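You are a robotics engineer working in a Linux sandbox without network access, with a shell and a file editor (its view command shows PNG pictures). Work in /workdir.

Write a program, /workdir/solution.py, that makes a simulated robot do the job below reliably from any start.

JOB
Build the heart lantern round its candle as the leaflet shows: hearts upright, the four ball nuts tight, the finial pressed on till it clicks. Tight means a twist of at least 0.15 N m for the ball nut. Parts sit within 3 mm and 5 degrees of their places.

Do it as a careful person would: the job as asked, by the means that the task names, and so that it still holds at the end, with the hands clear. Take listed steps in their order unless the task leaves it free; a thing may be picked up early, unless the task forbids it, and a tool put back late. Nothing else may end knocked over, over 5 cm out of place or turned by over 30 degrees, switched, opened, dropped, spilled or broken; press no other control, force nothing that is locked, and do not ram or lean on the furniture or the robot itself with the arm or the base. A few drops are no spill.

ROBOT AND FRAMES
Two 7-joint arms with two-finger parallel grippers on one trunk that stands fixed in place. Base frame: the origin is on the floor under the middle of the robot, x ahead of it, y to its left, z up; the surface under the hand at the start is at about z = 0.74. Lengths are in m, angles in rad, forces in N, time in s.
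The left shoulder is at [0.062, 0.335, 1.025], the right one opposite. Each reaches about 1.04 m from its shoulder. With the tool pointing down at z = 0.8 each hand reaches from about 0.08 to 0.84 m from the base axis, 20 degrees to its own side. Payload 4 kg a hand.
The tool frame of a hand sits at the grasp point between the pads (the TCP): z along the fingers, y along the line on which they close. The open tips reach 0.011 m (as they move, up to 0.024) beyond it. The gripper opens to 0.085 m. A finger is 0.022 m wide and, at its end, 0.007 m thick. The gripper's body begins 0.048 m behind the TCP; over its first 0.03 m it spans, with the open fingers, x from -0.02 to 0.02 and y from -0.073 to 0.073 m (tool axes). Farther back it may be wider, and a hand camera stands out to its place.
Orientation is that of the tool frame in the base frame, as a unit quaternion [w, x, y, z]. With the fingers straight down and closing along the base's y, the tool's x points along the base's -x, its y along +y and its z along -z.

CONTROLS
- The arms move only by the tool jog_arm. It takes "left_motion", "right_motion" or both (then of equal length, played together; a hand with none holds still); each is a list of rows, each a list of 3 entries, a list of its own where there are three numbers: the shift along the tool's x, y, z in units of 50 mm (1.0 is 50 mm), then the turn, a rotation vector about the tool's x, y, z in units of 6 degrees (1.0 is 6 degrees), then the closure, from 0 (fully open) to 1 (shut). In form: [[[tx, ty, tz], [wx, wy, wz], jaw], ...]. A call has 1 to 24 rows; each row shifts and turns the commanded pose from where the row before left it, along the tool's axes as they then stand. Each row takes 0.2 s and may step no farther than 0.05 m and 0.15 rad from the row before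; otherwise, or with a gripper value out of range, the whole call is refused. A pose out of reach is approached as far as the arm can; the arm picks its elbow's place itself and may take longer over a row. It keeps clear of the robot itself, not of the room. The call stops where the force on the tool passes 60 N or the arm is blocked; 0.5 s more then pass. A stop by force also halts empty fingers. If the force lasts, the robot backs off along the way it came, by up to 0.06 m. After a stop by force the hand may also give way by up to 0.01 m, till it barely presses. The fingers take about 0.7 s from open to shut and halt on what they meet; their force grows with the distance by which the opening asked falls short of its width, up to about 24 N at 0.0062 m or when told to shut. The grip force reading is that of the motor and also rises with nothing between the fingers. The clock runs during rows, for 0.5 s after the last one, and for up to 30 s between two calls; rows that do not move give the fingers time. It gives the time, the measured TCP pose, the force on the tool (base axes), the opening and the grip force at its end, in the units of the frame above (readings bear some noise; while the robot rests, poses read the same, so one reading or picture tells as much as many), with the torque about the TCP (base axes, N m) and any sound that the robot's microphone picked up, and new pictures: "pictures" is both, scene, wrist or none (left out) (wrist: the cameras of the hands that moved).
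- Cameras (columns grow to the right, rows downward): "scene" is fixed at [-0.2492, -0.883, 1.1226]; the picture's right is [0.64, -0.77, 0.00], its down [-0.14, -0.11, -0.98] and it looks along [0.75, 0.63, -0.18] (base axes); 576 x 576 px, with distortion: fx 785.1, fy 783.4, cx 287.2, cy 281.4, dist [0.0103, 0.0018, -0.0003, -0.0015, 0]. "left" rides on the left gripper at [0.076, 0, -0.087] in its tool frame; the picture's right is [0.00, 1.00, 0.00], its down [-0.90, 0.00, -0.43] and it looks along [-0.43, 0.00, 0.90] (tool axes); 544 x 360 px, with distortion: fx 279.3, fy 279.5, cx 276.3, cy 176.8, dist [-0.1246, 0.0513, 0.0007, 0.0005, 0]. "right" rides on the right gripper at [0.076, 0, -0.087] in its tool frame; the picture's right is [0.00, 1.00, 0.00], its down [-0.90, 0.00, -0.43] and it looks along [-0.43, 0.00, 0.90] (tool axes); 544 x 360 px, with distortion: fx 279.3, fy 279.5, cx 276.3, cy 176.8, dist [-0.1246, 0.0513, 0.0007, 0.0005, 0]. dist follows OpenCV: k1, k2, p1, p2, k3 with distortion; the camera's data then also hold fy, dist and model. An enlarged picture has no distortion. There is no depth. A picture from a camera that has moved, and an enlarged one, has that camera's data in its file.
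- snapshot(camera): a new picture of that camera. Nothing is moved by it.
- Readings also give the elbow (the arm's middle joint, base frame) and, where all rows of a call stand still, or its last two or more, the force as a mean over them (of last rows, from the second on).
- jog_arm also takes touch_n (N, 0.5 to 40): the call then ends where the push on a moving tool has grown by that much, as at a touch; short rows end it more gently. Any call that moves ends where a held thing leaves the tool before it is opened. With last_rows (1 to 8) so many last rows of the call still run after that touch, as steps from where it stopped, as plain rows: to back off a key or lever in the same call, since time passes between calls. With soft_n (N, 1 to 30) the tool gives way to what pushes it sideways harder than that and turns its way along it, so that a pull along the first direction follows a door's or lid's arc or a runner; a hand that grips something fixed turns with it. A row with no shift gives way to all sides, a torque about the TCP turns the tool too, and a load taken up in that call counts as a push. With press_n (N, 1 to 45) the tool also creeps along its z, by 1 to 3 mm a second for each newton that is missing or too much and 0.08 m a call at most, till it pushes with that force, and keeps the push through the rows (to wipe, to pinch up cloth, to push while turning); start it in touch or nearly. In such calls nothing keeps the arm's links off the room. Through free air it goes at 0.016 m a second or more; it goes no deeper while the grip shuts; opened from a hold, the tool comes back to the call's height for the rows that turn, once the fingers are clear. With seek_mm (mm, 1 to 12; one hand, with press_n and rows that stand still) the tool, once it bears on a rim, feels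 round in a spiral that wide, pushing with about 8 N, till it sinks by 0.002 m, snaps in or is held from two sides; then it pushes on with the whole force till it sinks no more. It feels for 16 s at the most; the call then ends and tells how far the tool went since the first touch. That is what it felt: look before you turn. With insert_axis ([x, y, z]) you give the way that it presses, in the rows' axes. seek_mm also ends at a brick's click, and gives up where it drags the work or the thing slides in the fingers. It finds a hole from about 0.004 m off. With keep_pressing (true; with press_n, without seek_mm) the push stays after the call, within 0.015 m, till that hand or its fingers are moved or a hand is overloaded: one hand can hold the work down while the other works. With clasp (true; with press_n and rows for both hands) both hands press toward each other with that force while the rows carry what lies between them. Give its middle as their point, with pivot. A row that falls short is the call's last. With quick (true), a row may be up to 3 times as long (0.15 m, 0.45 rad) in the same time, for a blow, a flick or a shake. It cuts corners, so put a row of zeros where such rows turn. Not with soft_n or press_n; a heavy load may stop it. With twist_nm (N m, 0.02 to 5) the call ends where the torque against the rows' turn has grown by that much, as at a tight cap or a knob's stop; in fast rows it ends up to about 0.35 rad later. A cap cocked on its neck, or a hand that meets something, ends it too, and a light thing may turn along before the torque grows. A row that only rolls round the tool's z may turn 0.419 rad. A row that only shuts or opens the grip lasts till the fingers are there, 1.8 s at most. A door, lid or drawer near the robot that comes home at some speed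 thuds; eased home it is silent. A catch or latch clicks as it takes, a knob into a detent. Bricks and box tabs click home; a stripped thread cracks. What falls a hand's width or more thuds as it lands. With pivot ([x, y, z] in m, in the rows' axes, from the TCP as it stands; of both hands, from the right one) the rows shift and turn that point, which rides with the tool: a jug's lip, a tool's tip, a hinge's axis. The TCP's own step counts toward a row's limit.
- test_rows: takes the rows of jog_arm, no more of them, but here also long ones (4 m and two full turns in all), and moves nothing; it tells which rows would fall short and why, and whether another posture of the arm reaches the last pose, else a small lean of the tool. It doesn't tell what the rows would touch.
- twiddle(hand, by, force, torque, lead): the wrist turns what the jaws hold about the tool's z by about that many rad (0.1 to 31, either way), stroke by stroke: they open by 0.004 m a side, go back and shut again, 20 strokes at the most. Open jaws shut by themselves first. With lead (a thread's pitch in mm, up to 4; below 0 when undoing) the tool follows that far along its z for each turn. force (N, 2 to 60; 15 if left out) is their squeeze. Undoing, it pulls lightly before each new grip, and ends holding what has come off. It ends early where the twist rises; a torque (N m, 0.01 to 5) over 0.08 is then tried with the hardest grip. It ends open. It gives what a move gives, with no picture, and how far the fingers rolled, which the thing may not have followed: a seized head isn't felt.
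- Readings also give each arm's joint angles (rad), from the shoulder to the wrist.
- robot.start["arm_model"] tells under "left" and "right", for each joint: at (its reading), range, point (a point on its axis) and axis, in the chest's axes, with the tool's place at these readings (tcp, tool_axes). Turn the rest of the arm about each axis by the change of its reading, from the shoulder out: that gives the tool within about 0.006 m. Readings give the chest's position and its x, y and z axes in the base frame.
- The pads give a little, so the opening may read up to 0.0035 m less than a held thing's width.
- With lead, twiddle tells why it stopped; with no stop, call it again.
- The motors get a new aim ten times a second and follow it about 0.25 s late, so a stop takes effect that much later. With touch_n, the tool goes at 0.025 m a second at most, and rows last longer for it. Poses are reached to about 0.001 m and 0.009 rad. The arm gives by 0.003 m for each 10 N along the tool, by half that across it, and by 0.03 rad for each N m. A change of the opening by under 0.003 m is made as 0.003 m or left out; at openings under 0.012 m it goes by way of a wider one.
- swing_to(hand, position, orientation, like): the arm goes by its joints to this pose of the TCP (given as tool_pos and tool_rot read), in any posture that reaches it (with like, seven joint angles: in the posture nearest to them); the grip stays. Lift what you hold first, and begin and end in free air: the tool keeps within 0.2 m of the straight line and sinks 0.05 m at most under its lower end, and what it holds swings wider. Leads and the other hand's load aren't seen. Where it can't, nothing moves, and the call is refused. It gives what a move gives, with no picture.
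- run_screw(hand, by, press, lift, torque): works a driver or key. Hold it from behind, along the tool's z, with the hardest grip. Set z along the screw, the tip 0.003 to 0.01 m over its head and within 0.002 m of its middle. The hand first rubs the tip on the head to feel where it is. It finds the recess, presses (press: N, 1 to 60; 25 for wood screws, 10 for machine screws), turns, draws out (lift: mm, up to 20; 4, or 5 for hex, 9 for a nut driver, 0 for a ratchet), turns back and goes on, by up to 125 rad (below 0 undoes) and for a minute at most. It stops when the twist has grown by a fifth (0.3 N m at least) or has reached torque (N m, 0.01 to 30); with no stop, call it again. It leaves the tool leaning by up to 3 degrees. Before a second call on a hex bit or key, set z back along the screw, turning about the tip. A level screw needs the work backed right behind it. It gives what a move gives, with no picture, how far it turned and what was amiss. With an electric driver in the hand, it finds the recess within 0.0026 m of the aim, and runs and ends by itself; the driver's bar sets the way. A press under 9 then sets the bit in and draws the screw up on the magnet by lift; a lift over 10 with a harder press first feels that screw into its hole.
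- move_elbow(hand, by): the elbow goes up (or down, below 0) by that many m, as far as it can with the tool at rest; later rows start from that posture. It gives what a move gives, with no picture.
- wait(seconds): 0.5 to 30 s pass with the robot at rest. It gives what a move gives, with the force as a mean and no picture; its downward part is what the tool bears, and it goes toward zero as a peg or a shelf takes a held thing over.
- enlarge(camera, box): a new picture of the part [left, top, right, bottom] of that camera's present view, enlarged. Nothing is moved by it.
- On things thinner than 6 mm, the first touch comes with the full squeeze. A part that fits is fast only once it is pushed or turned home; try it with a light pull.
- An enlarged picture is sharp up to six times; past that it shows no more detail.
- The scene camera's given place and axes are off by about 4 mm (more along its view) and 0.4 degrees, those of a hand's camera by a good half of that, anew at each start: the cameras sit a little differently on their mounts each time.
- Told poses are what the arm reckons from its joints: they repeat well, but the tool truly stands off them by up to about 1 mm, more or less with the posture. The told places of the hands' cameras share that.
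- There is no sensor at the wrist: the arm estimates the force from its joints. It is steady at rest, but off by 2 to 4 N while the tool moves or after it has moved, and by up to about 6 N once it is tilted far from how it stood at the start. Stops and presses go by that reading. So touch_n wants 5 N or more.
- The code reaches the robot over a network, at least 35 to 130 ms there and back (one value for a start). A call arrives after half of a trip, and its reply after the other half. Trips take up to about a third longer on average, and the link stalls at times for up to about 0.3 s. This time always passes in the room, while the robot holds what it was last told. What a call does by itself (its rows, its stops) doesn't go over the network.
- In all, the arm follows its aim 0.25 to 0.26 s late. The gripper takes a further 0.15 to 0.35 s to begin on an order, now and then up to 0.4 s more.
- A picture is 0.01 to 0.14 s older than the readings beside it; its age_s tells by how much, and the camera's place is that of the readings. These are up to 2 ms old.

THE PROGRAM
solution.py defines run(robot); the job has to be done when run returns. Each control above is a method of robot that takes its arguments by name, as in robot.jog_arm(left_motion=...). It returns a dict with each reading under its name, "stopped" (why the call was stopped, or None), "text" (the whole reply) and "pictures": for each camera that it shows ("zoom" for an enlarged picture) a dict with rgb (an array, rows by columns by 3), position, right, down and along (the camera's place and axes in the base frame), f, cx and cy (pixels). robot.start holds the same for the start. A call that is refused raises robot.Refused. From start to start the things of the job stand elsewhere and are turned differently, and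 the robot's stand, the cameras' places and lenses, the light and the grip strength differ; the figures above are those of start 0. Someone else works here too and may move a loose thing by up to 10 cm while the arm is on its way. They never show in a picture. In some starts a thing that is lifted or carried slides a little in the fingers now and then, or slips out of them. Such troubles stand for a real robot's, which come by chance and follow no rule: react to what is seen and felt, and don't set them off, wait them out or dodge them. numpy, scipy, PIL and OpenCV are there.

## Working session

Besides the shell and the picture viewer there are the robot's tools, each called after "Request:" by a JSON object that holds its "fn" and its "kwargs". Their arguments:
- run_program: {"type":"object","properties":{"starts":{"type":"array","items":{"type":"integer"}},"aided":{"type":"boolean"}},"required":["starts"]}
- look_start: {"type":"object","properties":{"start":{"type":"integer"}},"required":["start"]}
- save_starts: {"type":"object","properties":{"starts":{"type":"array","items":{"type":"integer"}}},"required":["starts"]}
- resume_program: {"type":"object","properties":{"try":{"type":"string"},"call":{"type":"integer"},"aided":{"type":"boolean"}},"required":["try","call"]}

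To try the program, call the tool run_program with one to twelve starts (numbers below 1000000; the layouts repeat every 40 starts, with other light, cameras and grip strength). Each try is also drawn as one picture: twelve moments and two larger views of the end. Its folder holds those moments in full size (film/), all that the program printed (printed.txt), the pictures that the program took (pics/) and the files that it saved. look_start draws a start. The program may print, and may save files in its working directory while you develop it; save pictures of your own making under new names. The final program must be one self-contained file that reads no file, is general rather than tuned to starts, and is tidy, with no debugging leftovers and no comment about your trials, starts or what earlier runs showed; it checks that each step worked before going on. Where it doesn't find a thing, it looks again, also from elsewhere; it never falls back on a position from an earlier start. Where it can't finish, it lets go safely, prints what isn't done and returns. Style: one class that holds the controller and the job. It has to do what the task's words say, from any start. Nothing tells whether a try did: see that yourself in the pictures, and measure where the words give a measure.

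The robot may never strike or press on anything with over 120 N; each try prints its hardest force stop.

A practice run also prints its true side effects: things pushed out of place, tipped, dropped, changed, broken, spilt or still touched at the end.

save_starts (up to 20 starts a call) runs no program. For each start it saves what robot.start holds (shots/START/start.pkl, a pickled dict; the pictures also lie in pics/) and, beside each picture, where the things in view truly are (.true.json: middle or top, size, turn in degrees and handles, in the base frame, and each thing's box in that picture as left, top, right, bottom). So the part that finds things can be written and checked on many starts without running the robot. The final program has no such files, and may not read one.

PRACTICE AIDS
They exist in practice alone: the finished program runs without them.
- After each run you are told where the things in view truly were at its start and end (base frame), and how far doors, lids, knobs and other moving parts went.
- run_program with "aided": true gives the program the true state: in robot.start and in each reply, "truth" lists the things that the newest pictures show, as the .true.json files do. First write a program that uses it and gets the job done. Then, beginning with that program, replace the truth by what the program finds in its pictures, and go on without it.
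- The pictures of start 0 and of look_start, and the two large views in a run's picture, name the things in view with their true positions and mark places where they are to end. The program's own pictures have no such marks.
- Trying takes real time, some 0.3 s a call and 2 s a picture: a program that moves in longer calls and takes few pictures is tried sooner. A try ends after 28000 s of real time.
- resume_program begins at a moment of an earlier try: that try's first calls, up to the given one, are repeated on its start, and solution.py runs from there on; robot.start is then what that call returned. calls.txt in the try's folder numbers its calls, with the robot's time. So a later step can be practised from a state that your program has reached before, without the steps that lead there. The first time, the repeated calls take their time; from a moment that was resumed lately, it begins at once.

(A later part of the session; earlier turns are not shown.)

```bash
cd /workdir && cat src/60_handle.py src/70_job.py
```

```text
    # ------------------------------------------------------------ taking and putting

    def holds(self, thing):
        """The tool poses, in the thing's frame, with which it may be taken."""
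        level = frame(rotation=thing.pose[:3, :3].T)
        if thing.kind == "base":
            return [frame(yaw=side) @ downward([0, 0.0486, 0.028], yaw) for side in QUARTERS for yaw in (0, np.pi)]
        if thing.kind == "cup" and tilt_of(thing.pose) > 40 * DEG:
            return [frame(0.0145 * UP, yaw=roll) @ frame(rotation=turn([-angle, 0, 0])) @ downward(0.015 * UP, yaw)
                    for angle, roll, yaw in product(ALL_ROUND[3:13], ALL_ROUND, QUARTERS[1::2])]
        if thing.kind in ("post", "candle") and tilt_of(thing.pose) > 40 * DEG:
            shifts = np.array([0, 0.35, -0.35, 0.7, -0.7]) * LYING[thing.kind][1] * MM
            return [frame(yaw=roll * DEG) @ backed(across(thing.kind, shift, yaw, lean * DEG), abs(roll) * 0.35 * MM)
                    for shift, yaw, lean, roll in product(shifts, QUARTERS[1::2], (0, -12, 12, -24, -36), (0, -14, 14))]
        if thing.kind in PANELS:
            return [frame(0.015 * UP, turn([lean * DEG, 0, 0])) @ downward(height * UP, yaw)
                    for height in (0.1, 0.107) for yaw in (0, np.pi) for lean in sorted(range(-8, 9), key=abs)]
        if thing.kind == "nut":
            height = 0.009 if tilt_of(thing.pose) < 10 * DEG else 0.011
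            return [level @ pinch(height, 0.024, yaw, lean * DEG) @ frame([aside, 0, -abs(aside * np.sin(lean * DEG))])
                    for lean in (0, -6, 6, -12, 12, -18, -24, -30, -40) for aside in (0, 0.005, -0.005)
                    for yaw in ALL_ROUND if abs(lean) < 15 or aside <= 0]
        if thing.kind == "finial":
            return [frame(middle * UP) @ level @ pinch(0.007, width, yaw_of(thing.pose) + yaw + flip, lean * DEG)
                    for middle, width, yaw in FINIAL_WAYS for flip in (0, np.pi) for lean in range(30, -43, -6)]
        height, yaws, leans = {"cup": (0.037, ALL_ROUND, (0, -6, -12)), "candle": (0.066, ALL_ROUND, (0, -6, -12, -18)),
                               "post": (0.14, QUARTERS, (0, -3, -6, -9)), "roof": (0.038, QUARTERS, (0,))}[thing.kind]
        return [downward([0, 0, height], yaw, lean * DEG) for yaw in yaws for lean in leans]

    def cramp(self, thing, pose, hold):
        """How short of room the open hand is on its way to a hold on a thing at this pose."""
        body, tool = self.body(opening(thing.kind, hold)), pose @ hold
        room = self.clearance([backed(tool, way) for way in (0.008, 0.03, 0.06)], body, [thing], 0.008)
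        touching = room < MM or self.clearance([raised(tool, MM)], body, [thing], 0.003) < 0.002
        return np.inf if touching else 60 * (0.008 - room)

    def effort(self, hand, thing, pose, holds):
        """How awkward the easiest of these holds is, on a thing at this pose."""
        least = np.inf
        for strain, k in sorted((self.strain(hand, pose @ hold), k) for k, hold in enumerate(holds)
                                if self.reaches(hand, pose @ hold) and self.reaches(hand, raised(pose @ hold, 0.05))):
            if strain < least:
                least = min(least, strain + self.cramp(thing, pose, holds[k]))
        return least

    def plan(self, hand, thing, goals, holds=None):
        """The best way to take a thing so that it can be put at one of the goals: (merit, hold, goal)."""
        best, middle = (-np.inf, None, None), thing.pose @ frame(skin(thing.kind).mean(0))
        for hold in holds or self.holds(thing):
            pose, grip = thing.pose @ hold, settled(thing.kind, hold)
            if not (self.reaches(hand, pose) and self.reaches(hand, self.lifted(thing, pose))):
                continue
            merit = (-self.strain(hand, pose) - 2 * (np.pi - tilt_of(pose)) - 3 * apart(pose, middle)
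                     - 50 * abs(girth(thing.kind, hold) - 0.035) * (thing.kind == "finial"))
            if merit < best[0]:
                continue
            merit -= self.cramp(thing, thing.pose, hold)
            for strain, k in sorted((self.strain(hand, goal @ grip), k) for k, goal in enumerate(goals)
                                    if self.reaches(hand, raised(goal @ grip, 0.02))):
                if merit - strain > best[0] and (total := merit - strain - self.cramp(thing, goals[k], grip)) > best[0]:
                    best = (total, hold, goals[k])
        return best

    @staticmethod
    def lifted(thing, pose):
        """The tool pose at which a thing is free of what it stood in."""
        if thing.kind in PANELS:
            return backed(pose, 0.03)
        return raised(pose, 0.016 if thing.kind == "post" else 0.012)

    def settle(self, hand, pose):
        if gap(self.aim[hand], pose)[0] < 0.006 and gap(self.aim[hand], pose)[1] < 5 * DEG:
            self.move(hand, pose, rest=1)
        else:
            self.travel(hand, pose)

    def feel(self, hand, goal, force=8.0):
        """Moves straight toward the goal till something is touched; gives the distance left."""
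        self.move(hand, goal, step=0.005, touch_n=force)
        return np.linalg.norm(self.tool(hand)[:3, 3] - goal[:3, 3])

    def grasp(self, hand, thing, goals, holds=None):
        """Finds the thing, comes down on it and shuts the fingers; gives the goal that suits the grip."""
        holds = holds or self.holds(thing)
        for _ in range(4):
            _, hold, goal = self.plan(hand, thing, goals, holds)
            if hold is None:
                raise Trouble(f"there is no room or reach to take the {thing.kind}")
            width, spread, before = girth(thing.kind, hold), opening(thing.kind, hold), thing.pose
            over = -apply(inverse(hold), skin(thing.kind))[:, 2].min()
            self.jaw[hand] = 1 - spread / OPENING
            aside = frame([0, 0.03 * (thing.kind in PANELS), 0])
            self.settle(hand, backed(thing.pose @ hold, max(over + 0.035, 0.06)) @ aside)
            self.spot(hand, thing)
            if apart(before, thing.pose) > 0.005:
                continue
            pose = thing.pose @ hold
            self.follow(hand, [self.leaned(hand, backed(pose, max(over + way, 0.025))) for way in (0.034, 0.028)])
            if self.feel(hand, pose) < 0.003 and abs(self.set_jaw(hand, 0) - width + 0.0015) < 0.003:
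                thing.grip = inverse(settled(thing.kind, inverse(thing.pose) @ self.tool(hand)))
                self.held[hand] = thing
                return goal
            self.release(hand, spread)
            holds = [other for other in holds if gap(other, hold)[1] > 20 * DEG] or holds
        raise Trouble(f"the {thing.kind} couldn't be taken")

    def release(self, hand, spread=None):
        """Opens the fingers and draws the hand back."""
        self.set_jaw(hand, spread or opening(self.held[hand].kind, inverse(self.held[hand].grip)))
        self.held[hand] = None
        self.follow(hand, [self.leaned(hand, backed(self.aim[hand], way)) for way in np.linspace(0.01, 0.05, 4)])

    def take(self, hand, thing, goals, holds=None):
        """Grasps a thing and draws it from where it stands; gives the goal that suits the grip."""
        self.use(hand)
        goal = self.grasp(hand, thing, goals, holds)
        thing.on = None
        self.move(hand, self.lifted(thing, self.aim[hand]), step=0.006)
        return goal

    def carry(self, hand, pose):
        """Brings the held thing to a pose."""
        self.settle(hand, pose @ inverse(self.held[hand].grip))

    def sight(self, hand, slides=None, more=()):
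        """How the held thing lies in the fingers, in which it may have slid or swung: (grip, share seen)."""
        thing, cell = self.held[hand], 0.6 * MM
        outlines = [*(PANEL_ENDS[np.sign(thing.grip[0, 0])] if thing.kind in PANELS else OUTLINES[thing.kind]), *more]
        cloud = np.vstack([cloud for clouds, _, _ in outlines for cloud in clouds])
        view, covers = self.look_at(hand, apply(self.tool(hand) @ thing.grip, cloud), 0.012), self.obstacles()
        swing, shift, sink = slides or SLIDES.get(thing.kind, (9, 2.4, 20))
        swings = span(swing * DEG, 1.2 * DEG)
        poses = [view.tool @ frame(rotation=turn([0, angle, 0])) @ thing.grip for angle in swings]
        aside, down = lattice(span(shift * MM, cell), np.arange(-5, sink * MM / cell) * cell).T
        shifts = np.outer(aside, view.tool[:3, 0]) - np.outer(down, UP)
        scores = (self.match([view], outlines, poses, shifts, cell, covers)
                  - np.outer(abs(swings), 0.7 + 300 * abs(down) * (sink < 30))
                  - 25 * abs(aside) / shift - 50 * abs(down) / sink)
        k, j = np.unravel_index(scores.argmax(), scores.shape)
        play = (shift, 0.7, 2, *np.multiply((0.7, 2, 0.7), swing > 0))
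        still, slid = (self.fit([view], outlines, start, play, view.tool, 0.002, covers)
                       for start in (view.tool @ thing.grip, frame(shifts[j]) @ poses[k]))
        pose, share = still if still[1] > slid[1] - 0.03 else slid
        return inverse(view.tool) @ pose, share

    def inspect(self, hand, **options):
        """Notes how the held thing lies in the fingers; gives its pose."""
        thing = self.held[hand]
        grip, share = self.sight(hand, **options)
        if share < (0.7 if thing.kind in PANELS else 0.4):
            raise Trouble(f"the {thing.kind} isn't seen in the fingers")
        thing.grip = grip
        return self.seen[hand] @ grip

    def set_down(self, hand, goal):
        """Stands the held thing on a surface."""
        thing = self.held[hand]
        self.carry(hand, raised(goal, 0.02))
        self.feel(hand, raised(goal, -0.006) @ inverse(thing.grip), 5)
        thing.pose = goal
        self.release(hand)

    def line_up(self, hand, goal, height):
        """Turns the held thing, so high over the goal, as the goal asks; gives the aim that brings it there."""
        thing = self.held[hand]
        for _ in range(3):
            pose = self.inspect(hand)
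            if gap(pose, goal)[1] < 0.7 * DEG:
                break
            self.move(hand, raised(goal, height) @ inverse(thing.grip), step=0.005, rest=1)
        lever = pose[:3, 3] - (pose @ inverse(thing.grip))[:3, 3]
        return frame(goal[:3, 3] - lever, self.aim[hand][:3, :3])

    def steer(self, hand, goal, home, heights, tolerance):
        """Lowers the held thing through these heights till a picture has it right over the goal;
        gives the aim that takes it from there to the goal."""
        for _ in range(4):
            self.follow(hand, [raised(home, height) for height in heights], rest=1)
            miss = apply(inverse(goal), (self.look(hand).tool @ self.held[hand].grip)[:3, 3])
            home = raised(self.aim[hand], -miss[2])
            if (abs(miss[:2]) < tolerance).all():
                break
            home = frame(goal[:3, :2] @ -miss[:2] * 0.7) @ home
        return home

    def insert(self, hand, seat, depth, force):
        """Pushes the held thing into its seat (a pose in the base's frame), which is so deep."""
        thing, base = self.held[hand], self.one("base")
        for _ in range(4):
            self.carry(hand, raised(base.pose @ seat, depth + 0.012))
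            if thing.kind != "roof":
                self.spot(hand, self.landmark())
            home = self.line_up(hand, base.pose @ seat, depth + 0.012)
            self.move(hand, raised(home, depth + 0.004), step=0.005)
            self.feel(hand, raised(home, -0.006), force)
            if thing.kind == "finial" and self.tool(hand)[2, 3] > home[2, 3] + 0.003:
                self.follow(hand, [self.aim[hand]], rest=2, press_n=10, seek_mm=4)
            if self.tool(hand)[2, 3] < home[2, 3] + 0.003:
                self.build_in(thing, seat)
                return
            self.move(hand, raised(home, depth + 0.012), step=0.006)
        raise Trouble(f"the {thing.kind} didn't go into its seat")

    def seated(self, kind, corner):
        """The post or nut at a corner of the lantern."""
        return min((thing for thing in self.all(kind) if thing.built),
                   key=lambda thing: np.linalg.norm(thing.seat[:2, 3] / MM - CORNERS[corner]))

    def build_in(self, thing, seat):
        """Notes that a thing is part of the lantern, and by which step."""
        thing.on, thing.seat, thing.built = self.one("base"), seat, self.step
        thing.pose = thing.on.pose @ seat

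    # ------------------------------------------------------------ making room

    def choose_site(self):
        """A place between the racks where both hands reach over the whole lantern."""
        racks = [(rack.pose, SOLIDS[rack.kind][0]) for rack in self.all("post rack", "panel rack")]

        def merit(site):
            rim = apply(site, filling(SOLIDS["base"][0]))
            room = min(distance(rim, *rack).min() for rack in racks)
            reach = min(self.slack(hand, downward(apply(site, [0.055, y, 0.29])))
                        for hand, y in (("left", -0.055), ("right", 0.055)))
            return 4 * min(room, 0.02) + min(reach, 0.02) - 0.05 * apart(site, self.one("base").pose)

        return max((frame([x, y, TABLE]) for x in max(self.front + 0.08, 0.49) + np.arange(8) * 0.01
                    for y in np.arange(-12, 13) * 0.01), key=merit)

    def drag_path(self):
        """Poses of the base from where it is to the site."""
        start = self.one("base").pose
        return [frame(start[:3, 3] + part * (self.site - start)[:3, 3], yaw=(1 - part) * yaw_of(start))
                for part in np.linspace(0, 1, 12)]

    def crowding(self, points):
        """How far points lie inside the room that the base needs on its way and at the site."""
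        solid = SOLIDS["base"][0]
        points = np.array(points) * [1, 1, 0] + (TABLE + 0.009) * UP
        way = np.min([distance(points, pose, solid) for pose in self.drag_path()], 0)
        return np.maximum(0.05 - way, 0.075 - distance(points, self.site, solid))

    def free_places(self, thing, hand):
        """Level places on a hand's side of the table, those with the most room round them first."""
        ys = np.arange(0.1, min(self.wall - 0.125, 0.44), 0.01) if hand == "left" else np.arange(-0.5, 0.1, 0.01)
        places = lattice(np.arange(self.front + 0.06, 0.72, 0.01), ys, [0])
        places[:, 2] = self.surface(places)
        level = np.all([self.surface(places + offset) == places[:, 2] for offset in disc(45, count=12)], 0)
        places = places[level & (self.crowding(places) < -0.02) & (places[:, 2] < TABLE + 0.02)]
        for place in self.shunned:
            places = places[np.linalg.norm(places - place, axis=1) > 0.055]
        racks = self.all("post rack", "panel rack")
        room = np.min([distance(places + 0.01 * UP, other.pose, solid) for other in self.things
                       if not any(other is one for one in (thing, *racks)) for solid in SOLIDS[other.kind]], 0)
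        merit = (np.minimum(room, 0.06) + 0.2 * np.minimum(room, 0.15) + places[:, 2]
                 - 0.08 * np.linalg.norm(abs(places[:, :2]) - [0.54, 0.27], axis=1)
                 - np.maximum(places[:, 0] - 0.65, 0))
        places = places[np.argsort(-merit)]
        while len(places):
            yield frame(places[0])
            places = places[np.linalg.norm(places - places[0], axis=1) > 0.055]

    def shift(self, thing, goals):
        """Moves a thing to one of the goals with the hand that suits it, or at least to their place, however turned."""
        middle = apply(goals[0], skin(thing.kind)).mean(0)
        turned = [frame(middle, yaw=yaw) @ frame(-middle) @ goals[0] for yaw in ALL_ROUND]
        for poses in (goals, [pose for pose in turned if self.roomy(thing, pose)]):
            merit, hand = max((self.plan(hand, thing, poses)[0] + 0.5 * (hand == "left"), hand)
                              for hand in HANDS if not self.held[hand])
            if merit > -np.inf:
                break
        self.set_down(hand, self.take(hand, thing, poses))

    def roomy(self, thing, pose):
        return self.clearance([raised(pose, 0.012)], skin(thing.kind), [thing]) > 0.006

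    def put_aside(self, thing):
        """Moves a thing to free ground; what has fallen over is stood up there."""
        kind = thing.kind
        if kind not in LYING or tilt_of(thing.pose) < 40 * DEG:
            return self.shift(thing, self.spreads(thing, STANCES.get(kind, frame()), self.holds(thing)))
        hold = across(kind, min(12, 0.35 * LYING[kind][1]) * MM, -np.pi / 2, -48 * DEG)
        if kind == "cup" and tilt_of(thing.pose) > 130 * DEG:
            self.turn_over(thing, lying(kind, -np.pi / 2), lying(kind), [end_for_end(kind, frame()) @ hold])
            self.recover(thing)
        self.turn_over(thing, lying(kind), frame(), [hold])

    def spreads(self, thing, stance, *choices, hand="left"):
        """Poses in this stance, on free ground, at which the hand has easy reach and room for a hold of each choice."""
        best = (np.inf, None)
        for _, place in zip(range(10), self.free_places(thing, hand)):
            poses = [place @ frame(yaw=yaw) @ stance for yaw in ALL_ROUND]
            costs = np.array([max(self.effort(hand, thing, pose, holds) for holds in choices)
                              if self.roomy(thing, pose) else np.inf for pose in poses])
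            if costs.min() < best[0] - 0.03:
                best = (costs.min(), [pose for pose, cost in zip(poses, costs) if cost < costs.min() + 0.05])
            if best[0] < 0.08:
                break
        if best[1] is None:
            raise Stuck(f"there is no room to put down the {thing.kind}")
        return best[1]

    def stage(self, thing, stance, holds, bearable=0.15):
        """Lays a thing so that the left hand can take it easily with one of the holds."""
        for _ in range(3):
            effort = self.effort("left", thing, thing.pose, holds)
            poses = effort > bearable and self.spreads(thing, stance, holds)
            if not poses or effort < self.effort("left", thing, poses[0], holds) + 0.15:
                return
            self.shift(thing, poses)

    def turn_over(self, thing, stance, new_stance, holds):
        """Takes a thing with the hand leaning one way, and sets it down with the hand leaning the other way."""
        self.stage(thing, stance, holds)
        self.set_down("left", self.take("left", thing, self.spreads(thing, new_stance, holds), holds))

    # ------------------------------------------------------------ the steps

    def place_base(self):
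        """Slides the base to the site, with one finger in its recess."""
        base = self.one("base")
        self.site = self.choose_site()
        for thing in self.all("candle") + self.all("cup", "finial", "nut"):
            if self.crowding([thing.pose[:3, 3]])[0] > 0:
                self.put_aside(thing)
        hand = max(HANDS, key=lambda hand: self.plan(hand, base, [self.site])[0])
        self.use(hand)
        self.grasp(hand, base, [self.site])
        self.follow(hand, [pose @ inverse(base.grip) for pose in self.drag_path()])
        pose = self.aim[hand] @ base.grip
        base.pose = frame([*pose[:2, 3], TABLE], yaw=yaw_of(pose))
        self.release(hand)
        self.spot(hand, base)
        if apart(base.pose, self.site) > 0.01 or abs(yaw_of(base.pose)) > 6 * DEG:
            raise Trouble("the base didn't slide to its site")
        base.built = self.step

    def fit_part(self, hand, thing, seats, depth, force):
        """Takes a thing, standing it up first if it has fallen over, and pushes it into one of the seats."""
        base = self.one("base")
        if fallen(thing.kind, thing.pose):
            self.put_aside(thing)
            place = thing.pose[:3, 3]
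            self.recover(thing)
            if fallen(thing.kind, thing.pose):
                self.shunned.append(place)
                raise Trouble(f"the {thing.kind} fell over again")
        if self.held[hand] is not thing:
            thing.seat = inverse(base.pose) @ self.take(hand, thing, [base.pose @ seat for seat in seats])
        self.insert(hand, thing.seat, depth, force)
        self.release(hand)

    def fit_cup(self):
        self.fit_part("left", self.one("cup"), [frame([0, 0, 0.005], yaw=yaw) for yaw in ALL_ROUND[::2]], 0.013, 10)

    def fit_candle(self):
        self.fit_part("left", self.one("candle"), [frame([0, 0, 0.009], yaw=yaw) for yaw in ALL_ROUND[::2]], 0.025, 10)

    def fit_post(self, corner):
        post = next(post for post in self.all("post") if not post.built)
        seat = frame([*np.array(CORNERS[corner]) * MM, 0.006], yaw=QUARTERS[corner])
        self.fit_part("left", post, [seat], 0.012, 15)

    def find_grooves(self, hand, side, seat):
        """Where a panel has to go, from close pictures of the two posts, taken with the panel a little aside."""
        base = self.one("base")
        goal = base.pose @ seat
        aside = 0.035 * np.sign(goal[:3, 1] @ (self.shoulder[hand] - goal[:3, 3]))
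        self.carry(hand, goal @ frame([0, aside, 0.182], yaw=2 * DEG))
        self.spot(hand, base)
        ends = []
        for corner, groove in ((side, [0.0065, 0, 0]), ((side + 1) % 4, [0, 0.0065, 0])):
            post = self.seated("post", corner)
            self.spot(hand, post, 0.005)
            ends.append(apply(post.pose, groove))
        way, yaw = ends[1] - ends[0], yaw_of(goal)
        return frame([*np.mean(ends, 0)[:2], goal[2, 3]], yaw=yaw + wrap(np.arctan2(way[1], way[0]) - yaw, np.pi))

    def enter_grooves(self, hand, goal):
        """Brings the panel's foot between the studs and a little way into the grooves; gives the aim that
        takes it home, or None if it caught on a post."""
        panel = self.held[hand]
        self.move(hand, raised(goal, 0.182) @ inverse(panel.grip), step=0.01, rest=1)
        home = self.steer(hand, goal, self.line_up(hand, goal, 0.182), (0.16, 0.15, 0.143, 0.139, 0.136),
                          (0.001, 0.0005))
        short = self.feel(hand, raised(home, 0.122), 6)
        grip, share = self.sight(hand)
        if short < 0.0025 and abs((grip - panel.grip)[0, 3]) < 0.006 and share > 0.55:
            return home
        self.move(hand, raised(home, 0.182), step=0.008)
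        return None

    def fit_panel(self, colour, side):
        """Slides a panel, its hearts upright, down the grooves of the two posts on one side."""
        base, panel = self.one("base"), next(panel for panel in self.all(colour + " panel") if not panel.built)
        seat = frame(yaw=QUARTERS[side]) @ frame([0, -0.055, 0.018])
        seats = [seat, seat @ frame(yaw=np.pi)] if colour == "red" else [seat]
        if not any(thing is panel for thing in self.held.values()):
            if fallen(panel.kind, panel.pose):
                self.lift_by_rim(panel)
            else:
                self.take("right", panel, [base.pose @ seat for seat in seats])
        hand = "left" if self.held["left"] is panel else "right"
        self.use(hand)
        while fallen(panel.kind, panel.pose):
            self.walk_round(hand)
        panel.seat = min(seats, key=lambda seat: self.strain(hand, base.pose @ seat @ inverse(panel.grip)))
        for _ in range(4):
            home = self.enter_grooves(hand, self.find_grooves(hand, side, panel.seat))
            if home is None:
                continue
            self.feel(hand, raised(home, -0.009), 10)
            if self.tool(hand)[2, 3] < home[2, 3] + 0.007:
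                self.build_in(panel, panel.seat)
                self.release(hand)
                return
            self.move(hand, raised(home, 0.182), step=0.008)
        raise Stuck(f"a {colour} panel didn't go into its grooves")

    def fit_roof(self):
        """The roof hides the lantern from the hand that holds it, so an empty hand looks first."""
        base, hand = self.one("base"), "left" if self.held["right"] else "right"
        self.use(hand)
        self.travel(hand, downward(apply(base.pose, [0.02, np.copysign(0.08, self.shoulder[hand][1]), 0.2]), np.pi))
        self.spot(hand, base)
        self.use("right")
        self.fit_part("right", self.one("roof"), [frame([0, 0, 0.148])], 0.015, 10)
```

Request:
{"fn": "resume_program", "kwargs": {"try": "043_start29", "call": 179, "aided": true}}

```text
start 29: the program ran to its end; ended at 284 s after 1 calls; force stops 0; side effects: lantern post is still touched; picture: runs/050_start29/film.png
truly, at the start (base frame, m): lantern base middle [0.59, 0.075, 0.749], turned -133.0 degrees; corner post middle [0.617, 0.5, 0.821], turned -77.0 degrees; red heart panel middle [0.665, -0.127, 0.807], turned -81.0 degrees; corner post middle [0.63, 0.444, 0.821], turned -77.0 degrees; pink heart panel middle [0.686, -0.253, 0.807], turned -81.0 degrees; corner post middle [0.644, 0.387, 0.821], turned -77.0 degrees; red heart panel middle [0.632, -0.262, 0.807], turned -81.0 degrees; corner post middle [0.657, 0.331, 0.821], turned -77.0 degrees; pink heart panel middle [0.61, -0.136, 0.807], turned -81.0 degrees; gold candle cup middle [0.545, 0.394, 0.769], turned -77.0 degrees; battery pillar candle middle [0.526, 0.471, 0.799], turned -77.0 degrees; lantern roof middle [0.491, -0.221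, 0.787], turned -81.0 degrees; ball nut middle [0.429, 0.572, 0.751], turned 115.0 degrees; ball nut middle [0.456, 0.367, 0.766], turned 24.0 degrees; ball nut middle [0.493, 0.586, 0.751], turned -103.0 degrees; ball nut middle [0.536, 0.209, 0.751], turned 57.0 degrees
truly, at the end (base frame, m): lantern base middle [0.489, 0.017, 0.749], turned -92.0 degrees; corner post middle [0.617, 0.5, 0.821], turned -77.0 degrees; red heart panel middle [0.665, -0.127, 0.807], turned -81.0 degrees; corner post middle [0.547, 0.071, 0.825], turned 0.0 degrees; pink heart panel middle [0.686, -0.253, 0.807], turned -81.0 degrees; corner post middle [0.541, -0.039, 0.825], turned -92.0 degrees; red heart panel middle [0.632, -0.262, 0.807], turned -81.0 degrees; corner post middle [0.449, -0.037, 0.83], turned 178.0 degrees; pink heart panel middle [0.61, -0.136, 0.807], turned -81.0 degrees; gold candle cup middle [0.489, 0.017, 0.759], turned -76.0 degrees; battery pillar candle middle [0.489, 0.017, 0.793], turned -143.0 degrees; lantern roof middle [0.491, -0.221, 0.787], turned -81.0 degrees; ball nut middle [0.429, 0.572, 0.751], turned 115.0 degrees; ball nut middle [0.449, 0.452, 0.766], turned 17.0 degrees; ball nut middle [0.493, 0.586, 0.751], turned -103.0 degrees; ball nut middle [0.407, 0.19, 0.751], turned 42.0 degrees
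{'t': 283.9, 'left_tool_pos': [0.5467, 0.0708, 0.8858], 'left_tool_rot': [0.001, 1.0, -0.005, 0.0], 'left_contact_force': [-0.6, -0.4, 8.6], 'left_wrist_torque': [0.09, 0.16, 0.05], 'left_grip_width': 0.0181, 'stopped': None}
lantern base [0.489, 0.017, 0.749] 0 -92.0
corner post [0.617, 0.5, 0.821] 0 -77.0
corner post [0.547, 0.07, 0.825] 0 0.0
corner post [0.541, -0.04, 0.825] 1 -92.0
corner post [0.449, -0.037, 0.83] 13 178.0
```

```bash
cd /workdir && cat src/40_vision.py src/50_find.py | cut -c1-140
```

```text
    # ------------------------------------------------------------ pictures

    def view_of(self, hand, picture):
        axes = np.column_stack([picture["right"], picture["down"], picture["along"]])
        told = frame(picture["position"], Rotation.from_matrix(axes).as_matrix())
        return SimpleNamespace(
            hand=hand, rgb=np.asarray(picture["rgb"], np.float32), told=told, eye=told @ self.mount[hand],
            tool=told @ inverse(CAMERA), width=self.width(hand), layers={},
            focus=np.array([picture["f"], picture.get("fy", picture["f"])]),
            middle=np.array([picture["cx"], picture["cy"]]), bend=np.array(picture.get("dist", [0] * 5)))

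    def heed(self, view):
        """A picture tells the tool's place more finely than the readings; the aim is drawn toward it."""
        hand = view.hand
        self.seen[hand] = view.tool
        self.bias[hand] = view.tool[:3, 3] - self.reading[hand + "_tool_pos"]
        shift, spin = gap(self.aim[hand], view.tool)
        self.aim[hand] = blend(self.aim[hand], view.tool, 1 if shift > 1.5 * MM or spin > DEG else 0.3)
        return view

    def look(self, hand):
        return self.heed(self.view_of(hand, self.call("snapshot", camera=hand)["pictures"][hand]))

    def look_at(self, hand, points, margin=0.006):
        """A picture of the hand's camera, enlarged round the points."""
        whole = self.view_of(hand, self.robot.start["pictures"][hand])
        eye = self.tool(hand) @ CAMERA @ self.mount[hand]
        size = np.array(whole.rgb.shape[1::-1])
        around = np.vstack([points + margin * way for way in (*np.eye(3), *-np.eye(3))])
        pixels = np.clip(self.project(whole, around, eye), 0, size)
        half = np.clip((np.ptp(pixels, axis=0) / size).max(), 1 / 6, 1) * size / 2
        middle = np.clip((pixels.min(0) + pixels.max(0)) / 2, half, size - half)
        box = [int(round(value)) for value in (*(middle - half), *(middle + half))]
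        return self.heed(self.view_of(hand, self.call("enlarge", camera=hand, box=box)["pictures"]["zoom"]))

    @staticmethod
    def project(view, points, eye=None, bent=True):
        """The pixels at which points appear, with or without the lens's distortion."""
        local = apply(inverse(view.eye if eye is None else eye), points)
        x, y = np.moveaxis(np.clip(local[..., :2] / np.maximum(local[..., 2:], MM), -3, 3), -1, 0)
        k1, k2, p1, p2, k3 = view.bend * bent
        r2 = x * x + y * y
        gain = 1 + r2 * (k1 + r2 * (k2 + r2 * k3))
        return np.stack([x * gain + 2 * p1 * x * y + p2 * (r2 + 2 * x * x),
                         y * gain + 2 * p2 * x * y + p1 * (r2 + 2 * y * y)], -1) * view.focus + view.middle

    @staticmethod
    def layers(view, colour):
        if colour not in view.layers:
            view.layers[colour] = [cv2.GaussianBlur(view.rgb @ np.float32(mix), (0, 0), 0.9)
                                   for mix in COLOURS[colour]]
        return view.layers[colour]

    def visible(self, view, points, covers=()):
        """Which points are in the picture, behind neither the fingers nor the given solids."""
        pixels, size = self.project(view, points), np.array(view.rgb.shape[1::-1])
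        seen = ((pixels > 3) & (pixels < size - 4)).all(-1)
        for solid in hand_solids(view.width)[6:] + hand_solids(view.width)[:1]:
            seen[seen] = ~shadowed(view.eye[:3, 3], points[seen], view.tool, solid, 1.5 * MM)
        for pose, solid in covers:
            seen[seen] = ~shadowed(view.eye[:3, 3], points[seen], pose, solid, 0.7 * MM)
        return seen

    # ------------------------------------------------------------ fitting outlines to pictures

    def contour(self, view, clouds, pose, covers, spacing):
        """The points of an outline that are in view, their pixels, and the outline's direction in the picture."""
        clouds = [apply(pose, cloud) for cloud in clouds]
        points, tangents = trace(clouds, [self.project(view, cloud, bent=False) for cloud in clouds], spacing)
        seen = slice(None) if covers is None else self.visible(view, points, covers)
        pixels = self.project(view, points[seen])
        along = self.project(view, (points + tangents)[seen]) - pixels
        return points[seen], pixels, along / np.maximum(np.linalg.norm(along, axis=1), 1e-9)[:, None]

    def edges(self, view, outlines, pose, reach, covers):
        """Looks across the outlines for edges: rows of point, normal, pixel found, scale, strength."""
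        rows = [np.zeros((0, 9))]
        for clouds, colour, sense in outlines:
            points, pixels, along = self.contour(view, clouds, pose, covers, 5)
            if not len(points):
                continue
            normals = along[:, ::-1] * [1, -1]
            scale = apply(inverse(view.eye), points)[:, 2] / view.focus[0]
            extent = np.ceil(max(reach / np.median(scale), 2.5))
            steps = np.arange(-extent - 1.5, extent + 1.6, 0.5)
            across = pixels[:, None] + steps[:, None] * normals[:, None]
            profile = np.array([
                sum(map_coordinates(layer, (across + k * along[:, None]).T[::-1], order=1, mode="nearest").T
                    for k in (-1.5, 0, 1.5)) / 3 for layer in self.layers(view, colour)])
            slope, steps = profile[..., :-4] - profile[..., 4:], steps[2:-2]
            slope = (slope * sense if sense else abs(slope)).max(0)
            peaks = (slope[:, 1:-1] >= slope[:, :-2]) & (slope[:, 1:-1] > slope[:, 2:])
            liking = peaks * np.sqrt(np.maximum(slope[:, 1:-1], 0)) * np.exp(-(steps[1:-1] / extent) ** 2)
            best, row = liking.argmax(1) + 1, np.arange(len(points))
            low, top, high = (slope[row, best + k] for k in (-1, 0, 1))
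            offset = steps[best] + 0.25 * np.clip((low - high) / np.minimum(low - 2 * top + high, -1e-6), -1, 1)
            rows.append(np.column_stack([apply(inverse(pose), points), normals, pixels + offset[:, None] * normals,
                                         scale, top * (liking.max(1) > 0)]))
        return np.vstack(rows)

    def fit(self, views, outlines, pose, play, pivot=None, reach=0.004, covers=(), calibrate=False):
        """Fits outlines to pictures. play is how far (mm, degrees) the pose may be off along and about
        the pivot's axes. Gives the pose and the share of the outline in view that was found."""
        pivot = frame(pose[:3, 3]) if pivot is None else pivot
        play = np.r_[play, [2.5, 2.5, 2.5, 0.3, 0.3, 0.3] if calibrate else [0] * 6] * np.repeat([MM, DEG] * 2, 3)
        free, relative = play > 0, inverse(pivot) @ pose

        def unpack(values):
            change = np.zeros(12)
            change[free] = values * play[free]
            return pivot @ frame(change[:3], turn(change[3:6])) @ relative, frame(change[6:9], turn(change[9:]))

        def misses(values, found):
            trial, mount = unpack(values)
            return np.concatenate([
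                ((self.project(view, apply(trial, rows[:, :3]), view.told @ mount if calibrate else None)
                  - rows[:, 5:7]) * rows[:, 3:5]).sum(1) * rows[:, 7] for view, rows in zip(views, found)])

        def cost(values, found, slop):
            miss = misses(values, found) / slop
            return np.r_[np.sign(miss) * np.sqrt(np.log1p(miss ** 2) * 40 * len(views) / len(miss)), values]

        values = np.zeros(free.sum())
        for extent in np.geomspace(reach, 0.8 * MM, 5):
            rows = [self.edges(view, outlines, pose, extent, covers) for view in views]
            found = [part[part[:, 8] > 5] for part in rows]
            if sum(map(len, found)) < 8:
                return pose, 0.0
            values = least_squares(cost, values, args=(found, extent / 3), max_nfev=12).x
            pose, mount = unpack(values)
            if calibrate:
                self.mount[views[0].hand] = mount
                for view in views:
                    view.eye = view.told @ mount
        tolerance = np.maximum(0.5 * MM, 0.8 * np.concatenate([part[:, 7] for part in found]))
        return pose, np.sum(abs(misses(values, found)) < tolerance) / sum(map(len, rows))

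    def edge_maps(self, view, colour, sense, shrink):
        """For each of 16 directions, where the shrunk picture has an edge that runs that way."""
        slope = steepest([cv2.resize(layer, None, fx=shrink, fy=shrink, interpolation=cv2.INTER_AREA).T
                          for layer in self.layers(view, colour)]).T
        ridge = np.maximum(abs(slope) - 0.8 * cv2.GaussianBlur(abs(slope), (0, 0), 2.5), 0)
        facing = np.sin(np.angle(slope) - np.arange(16)[:, None, None] * np.pi / 8)
        facing = np.maximum(facing * sense if sense else abs(facing), 0)
        maps = np.float32(ridge ** 2 / (ridge ** 2 + 2.5) * facing ** 8)
        return np.array([np.pad(cv2.dilate(layer, np.ones((3, 3))) + 0.2 * layer, 1) / 1.2 for layer in maps])

    def match(self, views, outlines, poses, shifts, cell, covers=None):
        """How much of the outlines lies within a cell of an edge, in enlarged pictures: for each pose and shift."""
        shifts = np.broadcast_to(np.float32(shifts), (len(poses), *np.shape(shifts)[-2:]))
        scores, weights = np.zeros(shifts.shape[:2]), np.full((len(poses), 1), 1e-9)
        for view in views:
            pixel = np.linalg.norm(view.eye[:3, 3] - poses[0][:3, 3]) / view.focus[0]
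            shrink = min(1.5 * pixel / cell, 1)
            lens = np.array([[view.focus[0], 0, view.middle[0] + 0.5], [0, view.focus[1], view.middle[1] + 0.5],
                             [0, 0, 1]]) * [[shrink], [shrink], [1]] @ view.eye[:3, :3].T
            maps = {kind: self.edge_maps(view, *kind, shrink) for kind in {outline[1:] for outline in outlines}}
            for (k, pose), (clouds, *kind) in product(enumerate(poses), outlines):
                points, _, along = self.contour(view, clouds, pose, covers, max(2.5 * cell / pixel, 6))
                way = np.rint(np.arctan2(along[:, 1], along[:, 0]) * 8 / np.pi).astype(int) % 16
                x, y, z = np.float32(lens @ (points - view.eye[:3, 3]).T)[:, None] + np.float32(
                    lens @ shifts[k].T)[..., None]
                layers = maps[tuple(kind)]
                found = layers[way, np.int32(np.clip(y / z + 1, 0, layers.shape[1] - 1)),
                               np.int32(np.clip(x / z + 1, 0, layers.shape[2] - 1))]
                scores[k] += found.sum(1) / np.sqrt(len(points) + 1)
                weights[k] += len(points) / np.sqrt(len(points) + 1)
        return scores / weights

    def redness(self, view):
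        """For each pixel: 1 where it is red, below 0 where it isn't, and 0 on the fingers and on known things."""
        field = np.where(self.layers(view, "red")[0] > 0.12 * view.rgb.sum(-1), 1, -0.5).astype(np.float32)
        known = [(thing.pose, solid) for thing in self.things for solid in SOLIDS[thing.kind]
                 if not (thing.lost or thing.kind.endswith(("rack", "base")))]
        for pose, (middle, half, _) in known + [(view.tool, solid) for solid in hand_solids(view.width)[6:]]:
            points = apply(pose, middle + lattice(*[(-1, 1)] * 3) * (half + 0.003))
            if apply(inverse(view.eye), points)[:, 2].min() > 0.01:
                cv2.fillConvexPoly(field, cv2.convexHull(np.int32(self.project(view, points, bent=False))), 0)
        return cv2.GaussianBlur(field, (0, 0), 2)

    def fit_red_patch(self, views, place):
        """The pose, if any, near a place at which a panel covers the red that nothing else explains."""
        fields = [self.redness(view) for view in views]
        face = lattice(np.linspace(-47, 47, 10), [0], np.linspace(-61, 61, 12)) * MM

        def loss(values):
            middles, turns = values[:3].T, Rotation.from_rotvec(values[3:].T).as_matrix()
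            points = middles[:, None] + face @ turns.transpose(0, 2, 1)
            height = points[..., 2] - self.surface(points)
            total = 3000 * np.maximum(-height, 0).mean(1) + 300 * np.maximum(height.min(1) - 0.006, 0)
            for view, field in zip(views, fields):
                sight = view.eye[:3, 3] - middles
                area = abs((sight * turns[:, :, 1]).sum(1)) / np.linalg.norm(sight, axis=1) ** 3
                total -= area * cv2.remap(field, np.float32(self.project(view, points)), None, cv2.INTER_LINEAR).mean(1)
            return total

        bounds = [(at - 0.2, at + 0.2) for at in place] + [(TABLE, TABLE + 0.2)] + [(-2.2, 2.2)] * 3
        best = differential_evolution(loss, bounds, strategy="rand1bin", maxiter=250, popsize=25, tol=0.003,
                                      mutation=(0.3, 0.8), recombination=0.9, seed=0, polish=False,
                                      updating="deferred", vectorized=True)
        return [frame(best.x[:3], turn(best.x[3:])) @ frame(-0.064 * UP)] if best.fun < -0.5 else []

    def face_up(self, views, kind, pose):
        """Which way round a panel lies within its outline, by its hearts; None if they aren't seen."""
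        poses = [pose @ frame(0.064 * (1 - z) * UP, np.diag([x, x * z, z])) for x in (1, -1) for z in (1, -1)]
        fields = [self.redness(view) for view in views]
        sights = apply(inverse(middle_of(kind, pose)), [view.eye[:3, 3] for view in views])
        facing = (sights[:, 1] / np.linalg.norm(sights, axis=1)) ** 4
        red = [np.average([cv2.remap(field, np.float32(self.project(view, apply(pose, HEARTS[kind])))[None], None,
                                     cv2.INTER_LINEAR).mean() for view, field in zip(views, fields)], weights=facing)
               for pose in poses]
        return poses[np.argmin(red)] if min(red) < 0.3 else None

    def search(self, views, outlines, stance, yaws, low, high, covers=(), cell=0.002):
        """Tries outlines, posed as in stance and turned by each yaw, all over a level area.
        Gives the places, how well each matches, and the best yaw for each."""
        outlines = [([apply(stance, cloud) for cloud in clouds], *rest) for clouds, *rest in outlines
                    if rest[0] == outlines[0][1]]
        traces = [trace(clouds, [cloud[:, :2] / cell for cloud in clouds], 1) for clouds, _, _ in outlines]
        size = int(max(np.hypot(*points[:, :2].T).max() for points, _ in traces) / cell) + 2
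        xs, ys = (np.arange(a - size * cell, b + size * cell, cell) for a, b in zip(low, high))
        grid = np.stack(np.meshgrid(xs, ys, [traces[0][0][:, 2].mean()], indexing="ij"), -1)[:, :, 0]
        _, colour, sense = outlines[0]
        field, weight = 0, 0
        for view in views:
            pixels = np.float32(self.project(view, grid))
            seen = cv2.resize(np.float32(self.visible(view, grid[::3, ::3], covers)), grid.shape[1::-1])
            slope = steepest([cv2.GaussianBlur(cv2.remap(layer, pixels, None, cv2.INTER_LINEAR,
                                                         borderMode=cv2.BORDER_REPLICATE), (0, 0), 0.9)
< truncated lines 231-263 >
...s, and with it all that stands on it."""
        thing.pose = pose
        for other in self.things:
            if other.on is thing:
                other.pose = pose @ other.seat

    def surface(self, places):
        """The height of the table, a rack, or the lantern's base or roof under these places."""
        height = np.full(np.shape(places)[:-1], TABLE)
        for thing in self.all("post rack", "panel rack", "base", "roof"):
            if thing.kind.endswith("rack") or thing.built and not thing.lost:
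                half = SOLIDS[thing.kind][0][1]
                local = (np.asarray(places)[..., :2] - thing.pose[:2, 3]) @ thing.pose[:2, :2]
                height = np.maximum(height, (abs(local) < half[:2]).all(-1) * (thing.pose[2, 3] + 2 * half[2]))
        return height

    def find(self, kind, views, low, high, count=1):
        """The poses of up to so many things of a kind that rest in an area."""
        stance, yaws = STANCES.get(kind, frame()), np.array(YAWS.get(kind, [0])) * DEG
        others, rows = self.obstacles(), []
        area = np.stack(np.meshgrid(*np.linspace(low, high, 60).T), -1)
        for level in np.unique(self.surface(area)):
            part = area[self.surface(area) == level]
            places, scores, best = self.search(views, OUTLINES[kind], raised(stance, level), yaws,
                                               part.min(0) - 0.015, part.max(0) + 0.015, others)
            good = (scores > MATCH.get(kind, 0.5)) & (self.surface(places) == level)
            rows.append(np.column_stack([places[good], np.full(good.sum(), level), best[good], scores[good]]))
        rows, poses = np.vstack(rows), []
        while len(poses) < count:
            for pose, solid in others:
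                rows = rows[distance(rows[:, :3] + 0.008 * UP, pose, solid) > 0.003]
            if not len(rows):
                break
            best = rows[rows[:, 4].argmax()]
            poses.append(frame(best[:3], yaw=best[3]) @ stance)
            others = [(poses[-1], solid) for solid in SOLIDS.get(kind, [])]
        return poses

    def hover(self, hand, x, y):
        """Goes high over the table, with the camera straight down."""
        self.travel(hand, downward([x, y, 1.11], np.pi, -25.5 * DEG))

    def sweep(self, attempt):
        """Pictures of the whole table, from other places with each attempt."""
        x, shift = ((0.56, 0), (0.48, -0.07), (0.62, -0.04))[attempt]
        views = []
        for hand, ys in (("right", (-0.36, -0.14)), ("left", (0.44, 0.25, 0.06))):
            self.use(hand)
            for y in ys:
                self.hover(hand, x, y + shift)
                views.append(self.look(hand))
        return views

    def survey(self):
        """Finds the table's edge, the racks, the leaflet and all parts, and sets up the cameras."""
        views = []
        for attempt in range(3):
            views += self.sweep(attempt)
            missing = self.take_stock(views)
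            if not missing:
                break
        else:
            raise Trouble(f"the {missing} wasn't found")
        for hand in HANDS:
            self.calibrate(hand)
        for view in views:
            view.eye = view.told @ self.mount[view.hand]
        for rack in self.all("post rack", "panel rack"):
            self.put(rack, self.fit(views, OUTLINES[rack.kind], rack.pose, (5, 5, 0, 0, 0, 2), reach=0.007,
                                    covers=self.obstacles([rack]))[0])

    def take_stock(self, views):
        """Lists the things in these pictures; gives the first kind that is missing."""
        self.things, self.fixtures = [], []
        edge = self.find("table", views, (0.2, -0.02), (0.55, 0.02))
        if not edge:
            return "table"
        self.front = edge[0][0, 3]
        for kind, low, high in (("panel rack", (self.front + 0.12, -0.6), (0.8, -0.15)),
                                ("post rack", (self.front + 0.12, 0.05), (0.8, 0.55)),
                                ("leaflet", (self.front + 0.385, -0.15), (self.front + 0.47, 0.15))):
            poses = self.find(kind, views, low, high)
            if not poses:
                return kind
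            self.add(kind, poses[0])
        for y in (-0.087, -0.029, 0.029, 0.087):
            self.add("post", frame([0.1, y, 0.003], yaw=np.pi / 2), self.one("post rack"))
        for x, y, colour in ((0.0675, -0.064, "red"), (0.0675, 0.064, "pink"),
                             (0.1225, 0.064, "red"), (0.1225, -0.064, "pink")):
            self.add(colour + " panel", frame([x, y, 0.003], yaw=-np.pi / 2), self.one("panel rack"))
        rack, table = self.one("panel rack").pose[:2, 3], ((self.front, -0.55), (0.9, 0.65))
        for kind, count in (("roof", 1), ("base", 1), ("cup", 1), ("candle", 1), ("finial", 1), ("nut", 4)):
            poses = self.find(kind, views, *((rack - 0.1, rack + 0.1) if kind == "roof" else table), count)
            if len(poses) < count:
                return kind
            for pose in poses:
                self.add(kind, pose)
        self.wall = max(0.54, self.one("post rack").pose[1, 3] + 0.28)
        self.fixtures = [(frame([self.front, 0, TABLE]), block((0, 900), (-900, 900), (-50, 0))),
                         (frame([0, self.wall, TABLE]), block((0, 1200), (0, 200), (0, 900)))]
        return None

    def calibrate(self, hand):
        """Finds how the camera sits on the hand, from views of the base from several sides."""
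        base = self.one("base")
        self.use(hand)
        for _ in range(3):
            views = []
            for yaw, pitch, shift in ((180, -25, (0.07, 0.03)), (100, 0, (0.02, 0.04)), (180, 0, (0.03, -0.04)),
                                      (260, 0, (0.02, -0.04))):
                pose = downward(base.pose[:3, 3] + 0.2 * UP, yaw * DEG, pitch * DEG) @ frame([-shift[0], shift[1], 0])
                while self.slack(hand, pose) < 0:
                    pose[:2, 3] -= 0.02 * self.stretch(hand, pose)[:2]
                self.travel(hand, pose)
                views.append(self.look_at(hand, apply(base.pose, square(80, 18))))
            pose, share = self.fit(views, OUTLINES["base"], base.pose, (5, 5, 0, 0, 0, 3), reach=0.007,
                                   covers=self.obstacles([base]), calibrate=True)
            if share > 0.78:
                base.pose = pose
                return
            self.mount[hand] = np.eye(4)
            self.recover(base)
            self.use(hand)
        raise Trouble(f"the {hand} camera couldn't be set up")

    def locate(self, views, kind, pose, yaws, shifts, cell, covers=None):
        """Which of a pose's turns and shifts matches the pictures best: (score, pose)."""
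        poses = [frame(pose[:3, 3], turn(yaw * DEG * UP) @ pose[:3, :3]) for yaw in yaws]
        scores = self.match(views, outlines_of(kind, pose), poses, shifts, cell, covers)
        liking = scores - 0.002 / cell * np.linalg.norm(shifts, axis=1) * (covers is not None)
        k, j = np.unravel_index(liking.argmax(), scores.shape)
        return scores[k, j], frame(shifts[j]) @ poses[k]

    def spot(self, hand, thing, radius=0.012):
        """Looks closely at a thing where it is thought to be, and notes where it is; gives the picture."""
        outlines, play = outlines_of(thing.kind, thing.pose), play_of(thing.kind, thing.pose)
        top, held = np.vstack(outlines[0][0]), self.held[hand]
        view = self.look_at(hand, apply(thing.pose, top), radius + 0.005)
        covers = self.obstacles([thing])
        if held:
            covers += [(view.tool @ held.grip, solid) for solid in SOLIDS[held.kind]]
        cell = np.clip(np.ptp(top, axis=0).max() / 44, 0.5 * MM, 1.2 * MM)
        score, pose = self.locate([view], thing.kind, thing.pose, np.unique(np.arange(-3, 4) * play[5]),
                                  lattice(*[span(radius, cell)] * 2, [0]), cell, covers)
        pose, share = self.fit([view], outlines, pose, play, reach=2.5 * cell, covers=covers)
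        if min(score, share) < 0.45:
            thing.lost = True
            raise Trouble(f"the {thing.kind} isn't where it was")
        if thing.on and not (thing.built and thing.kind == "post"):
            change = pose @ inverse(thing.pose) if thing.kind == "roof" else frame((pose - thing.pose)[:3, 3])
            self.put(thing.on, change @ thing.on.pose)
        self.put(thing, pose)
        return view

    def landmark(self):
        """The part by which the lantern is found: its base or, once that is on, its roof."""
        return self.one("roof" if self.one("roof").built else "base")

    def free_hand(self, place):
        """The empty hand nearest to a place, with the other one out of its way."""
        hand = min(HANDS, key=lambda hand: abs(self.shoulder[hand][1] - place[1]) + bool(self.held[hand]))
        self.use(hand)
        return hand

    def scan(self, thing, place):
        """Poses round about a place at which a thing may be."""
        kind, hand, views = thing.kind, self.free_hand(place), []
        height = thing.pose[2, 3] if thing.built else TABLE + 0.08 * (kind in LYING)
        for dx, dy in ((-0.05, -0.12), (-0.15, 0), (-0.05, 0.12)):
            self.hover(hand, np.clip(place[0] + dx, 0.42, 0.6), np.clip(place[1] + dy, -0.45, 0.44))
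            views.append(self.look_at(hand, square(160) + [*place, height]))
        places = lattice(*[span(0.18, 0.003)] * 2, [0])
        if thing.built:
            pose = frame([*place, height], thing.pose[:3, :3])
            return [self.locate(views, kind, pose, YAWS[kind], places, 0.003)[1]]
        if kind not in LYING:
            return self.find(kind, views, place - 0.16, place + 0.16)
        places[:, :2] += place
        places[:, 2] = self.surface(places)
        places = np.unique(np.vstack([places, np.minimum(places, [9, 9, TABLE + 0.003])]), axis=0)
        for pose, solid in self.obstacles():
            places = places[distance(places + 0.05 * UP, pose, solid) > 0.006]
        stances = [(frame(), UPRIGHT_YAWS[kind])]
        stances += [(lying(kind, slope * DEG), range(0, 360, 4)) for slope in SLOPES.get(kind, ())]
        matches = [self.locate(views, kind, frame([*place, TABLE]) @ stance, yaws, places - [*place, TABLE], 0.003)
                   for stance, yaws in stances]
        poses = [pose for score, pose in sorted(matches, key=lambda match: -match[0])[:2] if score > 0.5]
        return self.fit_red_patch(views, place) + poses if kind in PANELS else poses

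    def fit_fallen(self, views, kind, pose, covers):
        """The pose of a fallen thing, which may lie either way round or rolled, and the share of it that was found."""
        ends = [end for end in (pose, end_for_end(kind, pose)) if tilt_of(end) < 145 * DEG]
        if kind in PANELS:
            starts, play = [pose, *self.fit_red_patch(views, middle_of(kind, pose)[:2, 3])], (5, 5, 5, 4, 4, 4)
        elif kind == "post":
            starts, play = [end @ frame(yaw=roll * DEG) for end in ends for roll in (0, -22, 22)], (5, 5, 5, 7, 7, 12)
        else:
            starts, play = ends, (5, 5, 5, 9, 7, 0)
        pose, share = max((self.fit(views, FALLEN[kind], start, play, middle_of(kind, start), 0.008, covers)
                           for start in starts), key=lambda fit: fit[1])
        in_view = np.mean([self.visible(view, apply(pose, skin(kind)), covers).mean() for view in views])
        return self.mouth_side(views, pose) if kind == "cup" else pose, share * (in_view > 0.4)

    def mouth_side(self, views, pose):
        """Which way round the cup lies, by whether its inner rim shows on the end that is seen best."""
        view, pose = max(product(views, (pose, end_for_end("cup", pose))),
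                         key=lambda pair: apply(inverse(pair[1]), pair[0].eye[:3, 3])[2])
        share = self.fit([view], OUTLINES["cup"][1:2], pose, (1, 1, 0, 0, 0, 0), pose, 0.0015)[1]
        return pose if share > 0.5 else end_for_end("cup", pose)

    def confirm(self, kind, pose):
        """Looks closely from three sides at where a thing may be; gives its pose, or None."""
        cloud, views = apply(pose, skin(kind)), []
        x, y, _ = cloud.mean(0)
        hand, covers = self.free_hand((x, y)), self.obstacles()
        place = [max(x, 0.35), y, max(cloud[:, 2].max() + 0.11, 0.95)]
        for swing in (-1.3, 0, 1.3):
            self.approach(hand, downward(place, np.pi + swing) @ frame([0.02, 0, 0]))
            views.append(self.look_at(hand, cloud, 0.012))
        if fallen(kind, pose):
            pose, share = self.fit_fallen(views, kind, pose, covers)
        if not fallen(kind, pose):
            pose, play = frame(pose[:3, 3], yaw=yaw_of(pose)) if kind in LYING else pose, play_of(kind, pose)
            yaws = np.add.outer(np.arange(-3, 4) * play[5], (0, 90, 180, 270) if kind == "post" else 0)
            score, pose = self.locate(views, kind, pose, np.unique(yaws),
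                                      lattice(*[span(0.007, MM)] * 2, span(0.012, 2 * MM)), MM, covers)
            pose, share = self.fit(views, OUTLINES[kind], pose, play + (0, 0, 3, 0, 0, 0), reach=0.003, covers=covers)
            sink = self.surface(pose[:3, 3]) + (STANCES.get(kind, frame()) - pose)[2, 3]
            pose, share = raised(pose, sink * (abs(sink) < 0.004)), min(score, share)
        twin = any(gap(other.pose, pose)[0] < 0.012 for other in self.things
                   if SOLIDS[other.kind] is SOLIDS[kind] and not other.lost)
        if share < (0.65 if fallen(kind, pose) else 0.5) or twin:
            return None
        return self.face_up(views, kind, pose) if kind in PANELS else pose

    def hunt(self, thing):
        """The pose of a lost thing; it is looked for round about, and then all over the table."""
        last = thing.pose[:2, 3]
        places = sorted(lattice(self.front + np.array([0.1, 0.32]), span(0.44, 0.22)),
                        key=lambda place: np.linalg.norm(place - last))
        for place in [last, *places]:
            for guess in self.scan(thing, place):
                if (pose := self.confirm(thing.kind, guess)) is not None:
                    return pose
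        raise Stuck(f"the {thing.kind} wasn't found again")

    def recover(self, thing):
        """Finds a thing again. What has come out of the lantern has to be built in anew."""
        whole = thing is self.landmark() or thing.kind == "base"
        if thing.built and not whole:
            self.recover(self.landmark())
        thing.lost = True
        pose = self.confirm(thing.kind, thing.pose) if thing.built else None
        if thing.built and whole:
            self.put(self.one("base"), (self.hunt(thing) if pose is None else pose)
                     @ inverse(thing.pose) @ self.one("base").pose)
        elif pose is None:
            self.done = [step for step in self.done if step != thing.built]
            thing.on, thing.built = None, None
            self.put(thing, self.hunt(thing))
        thing.lost = False
```

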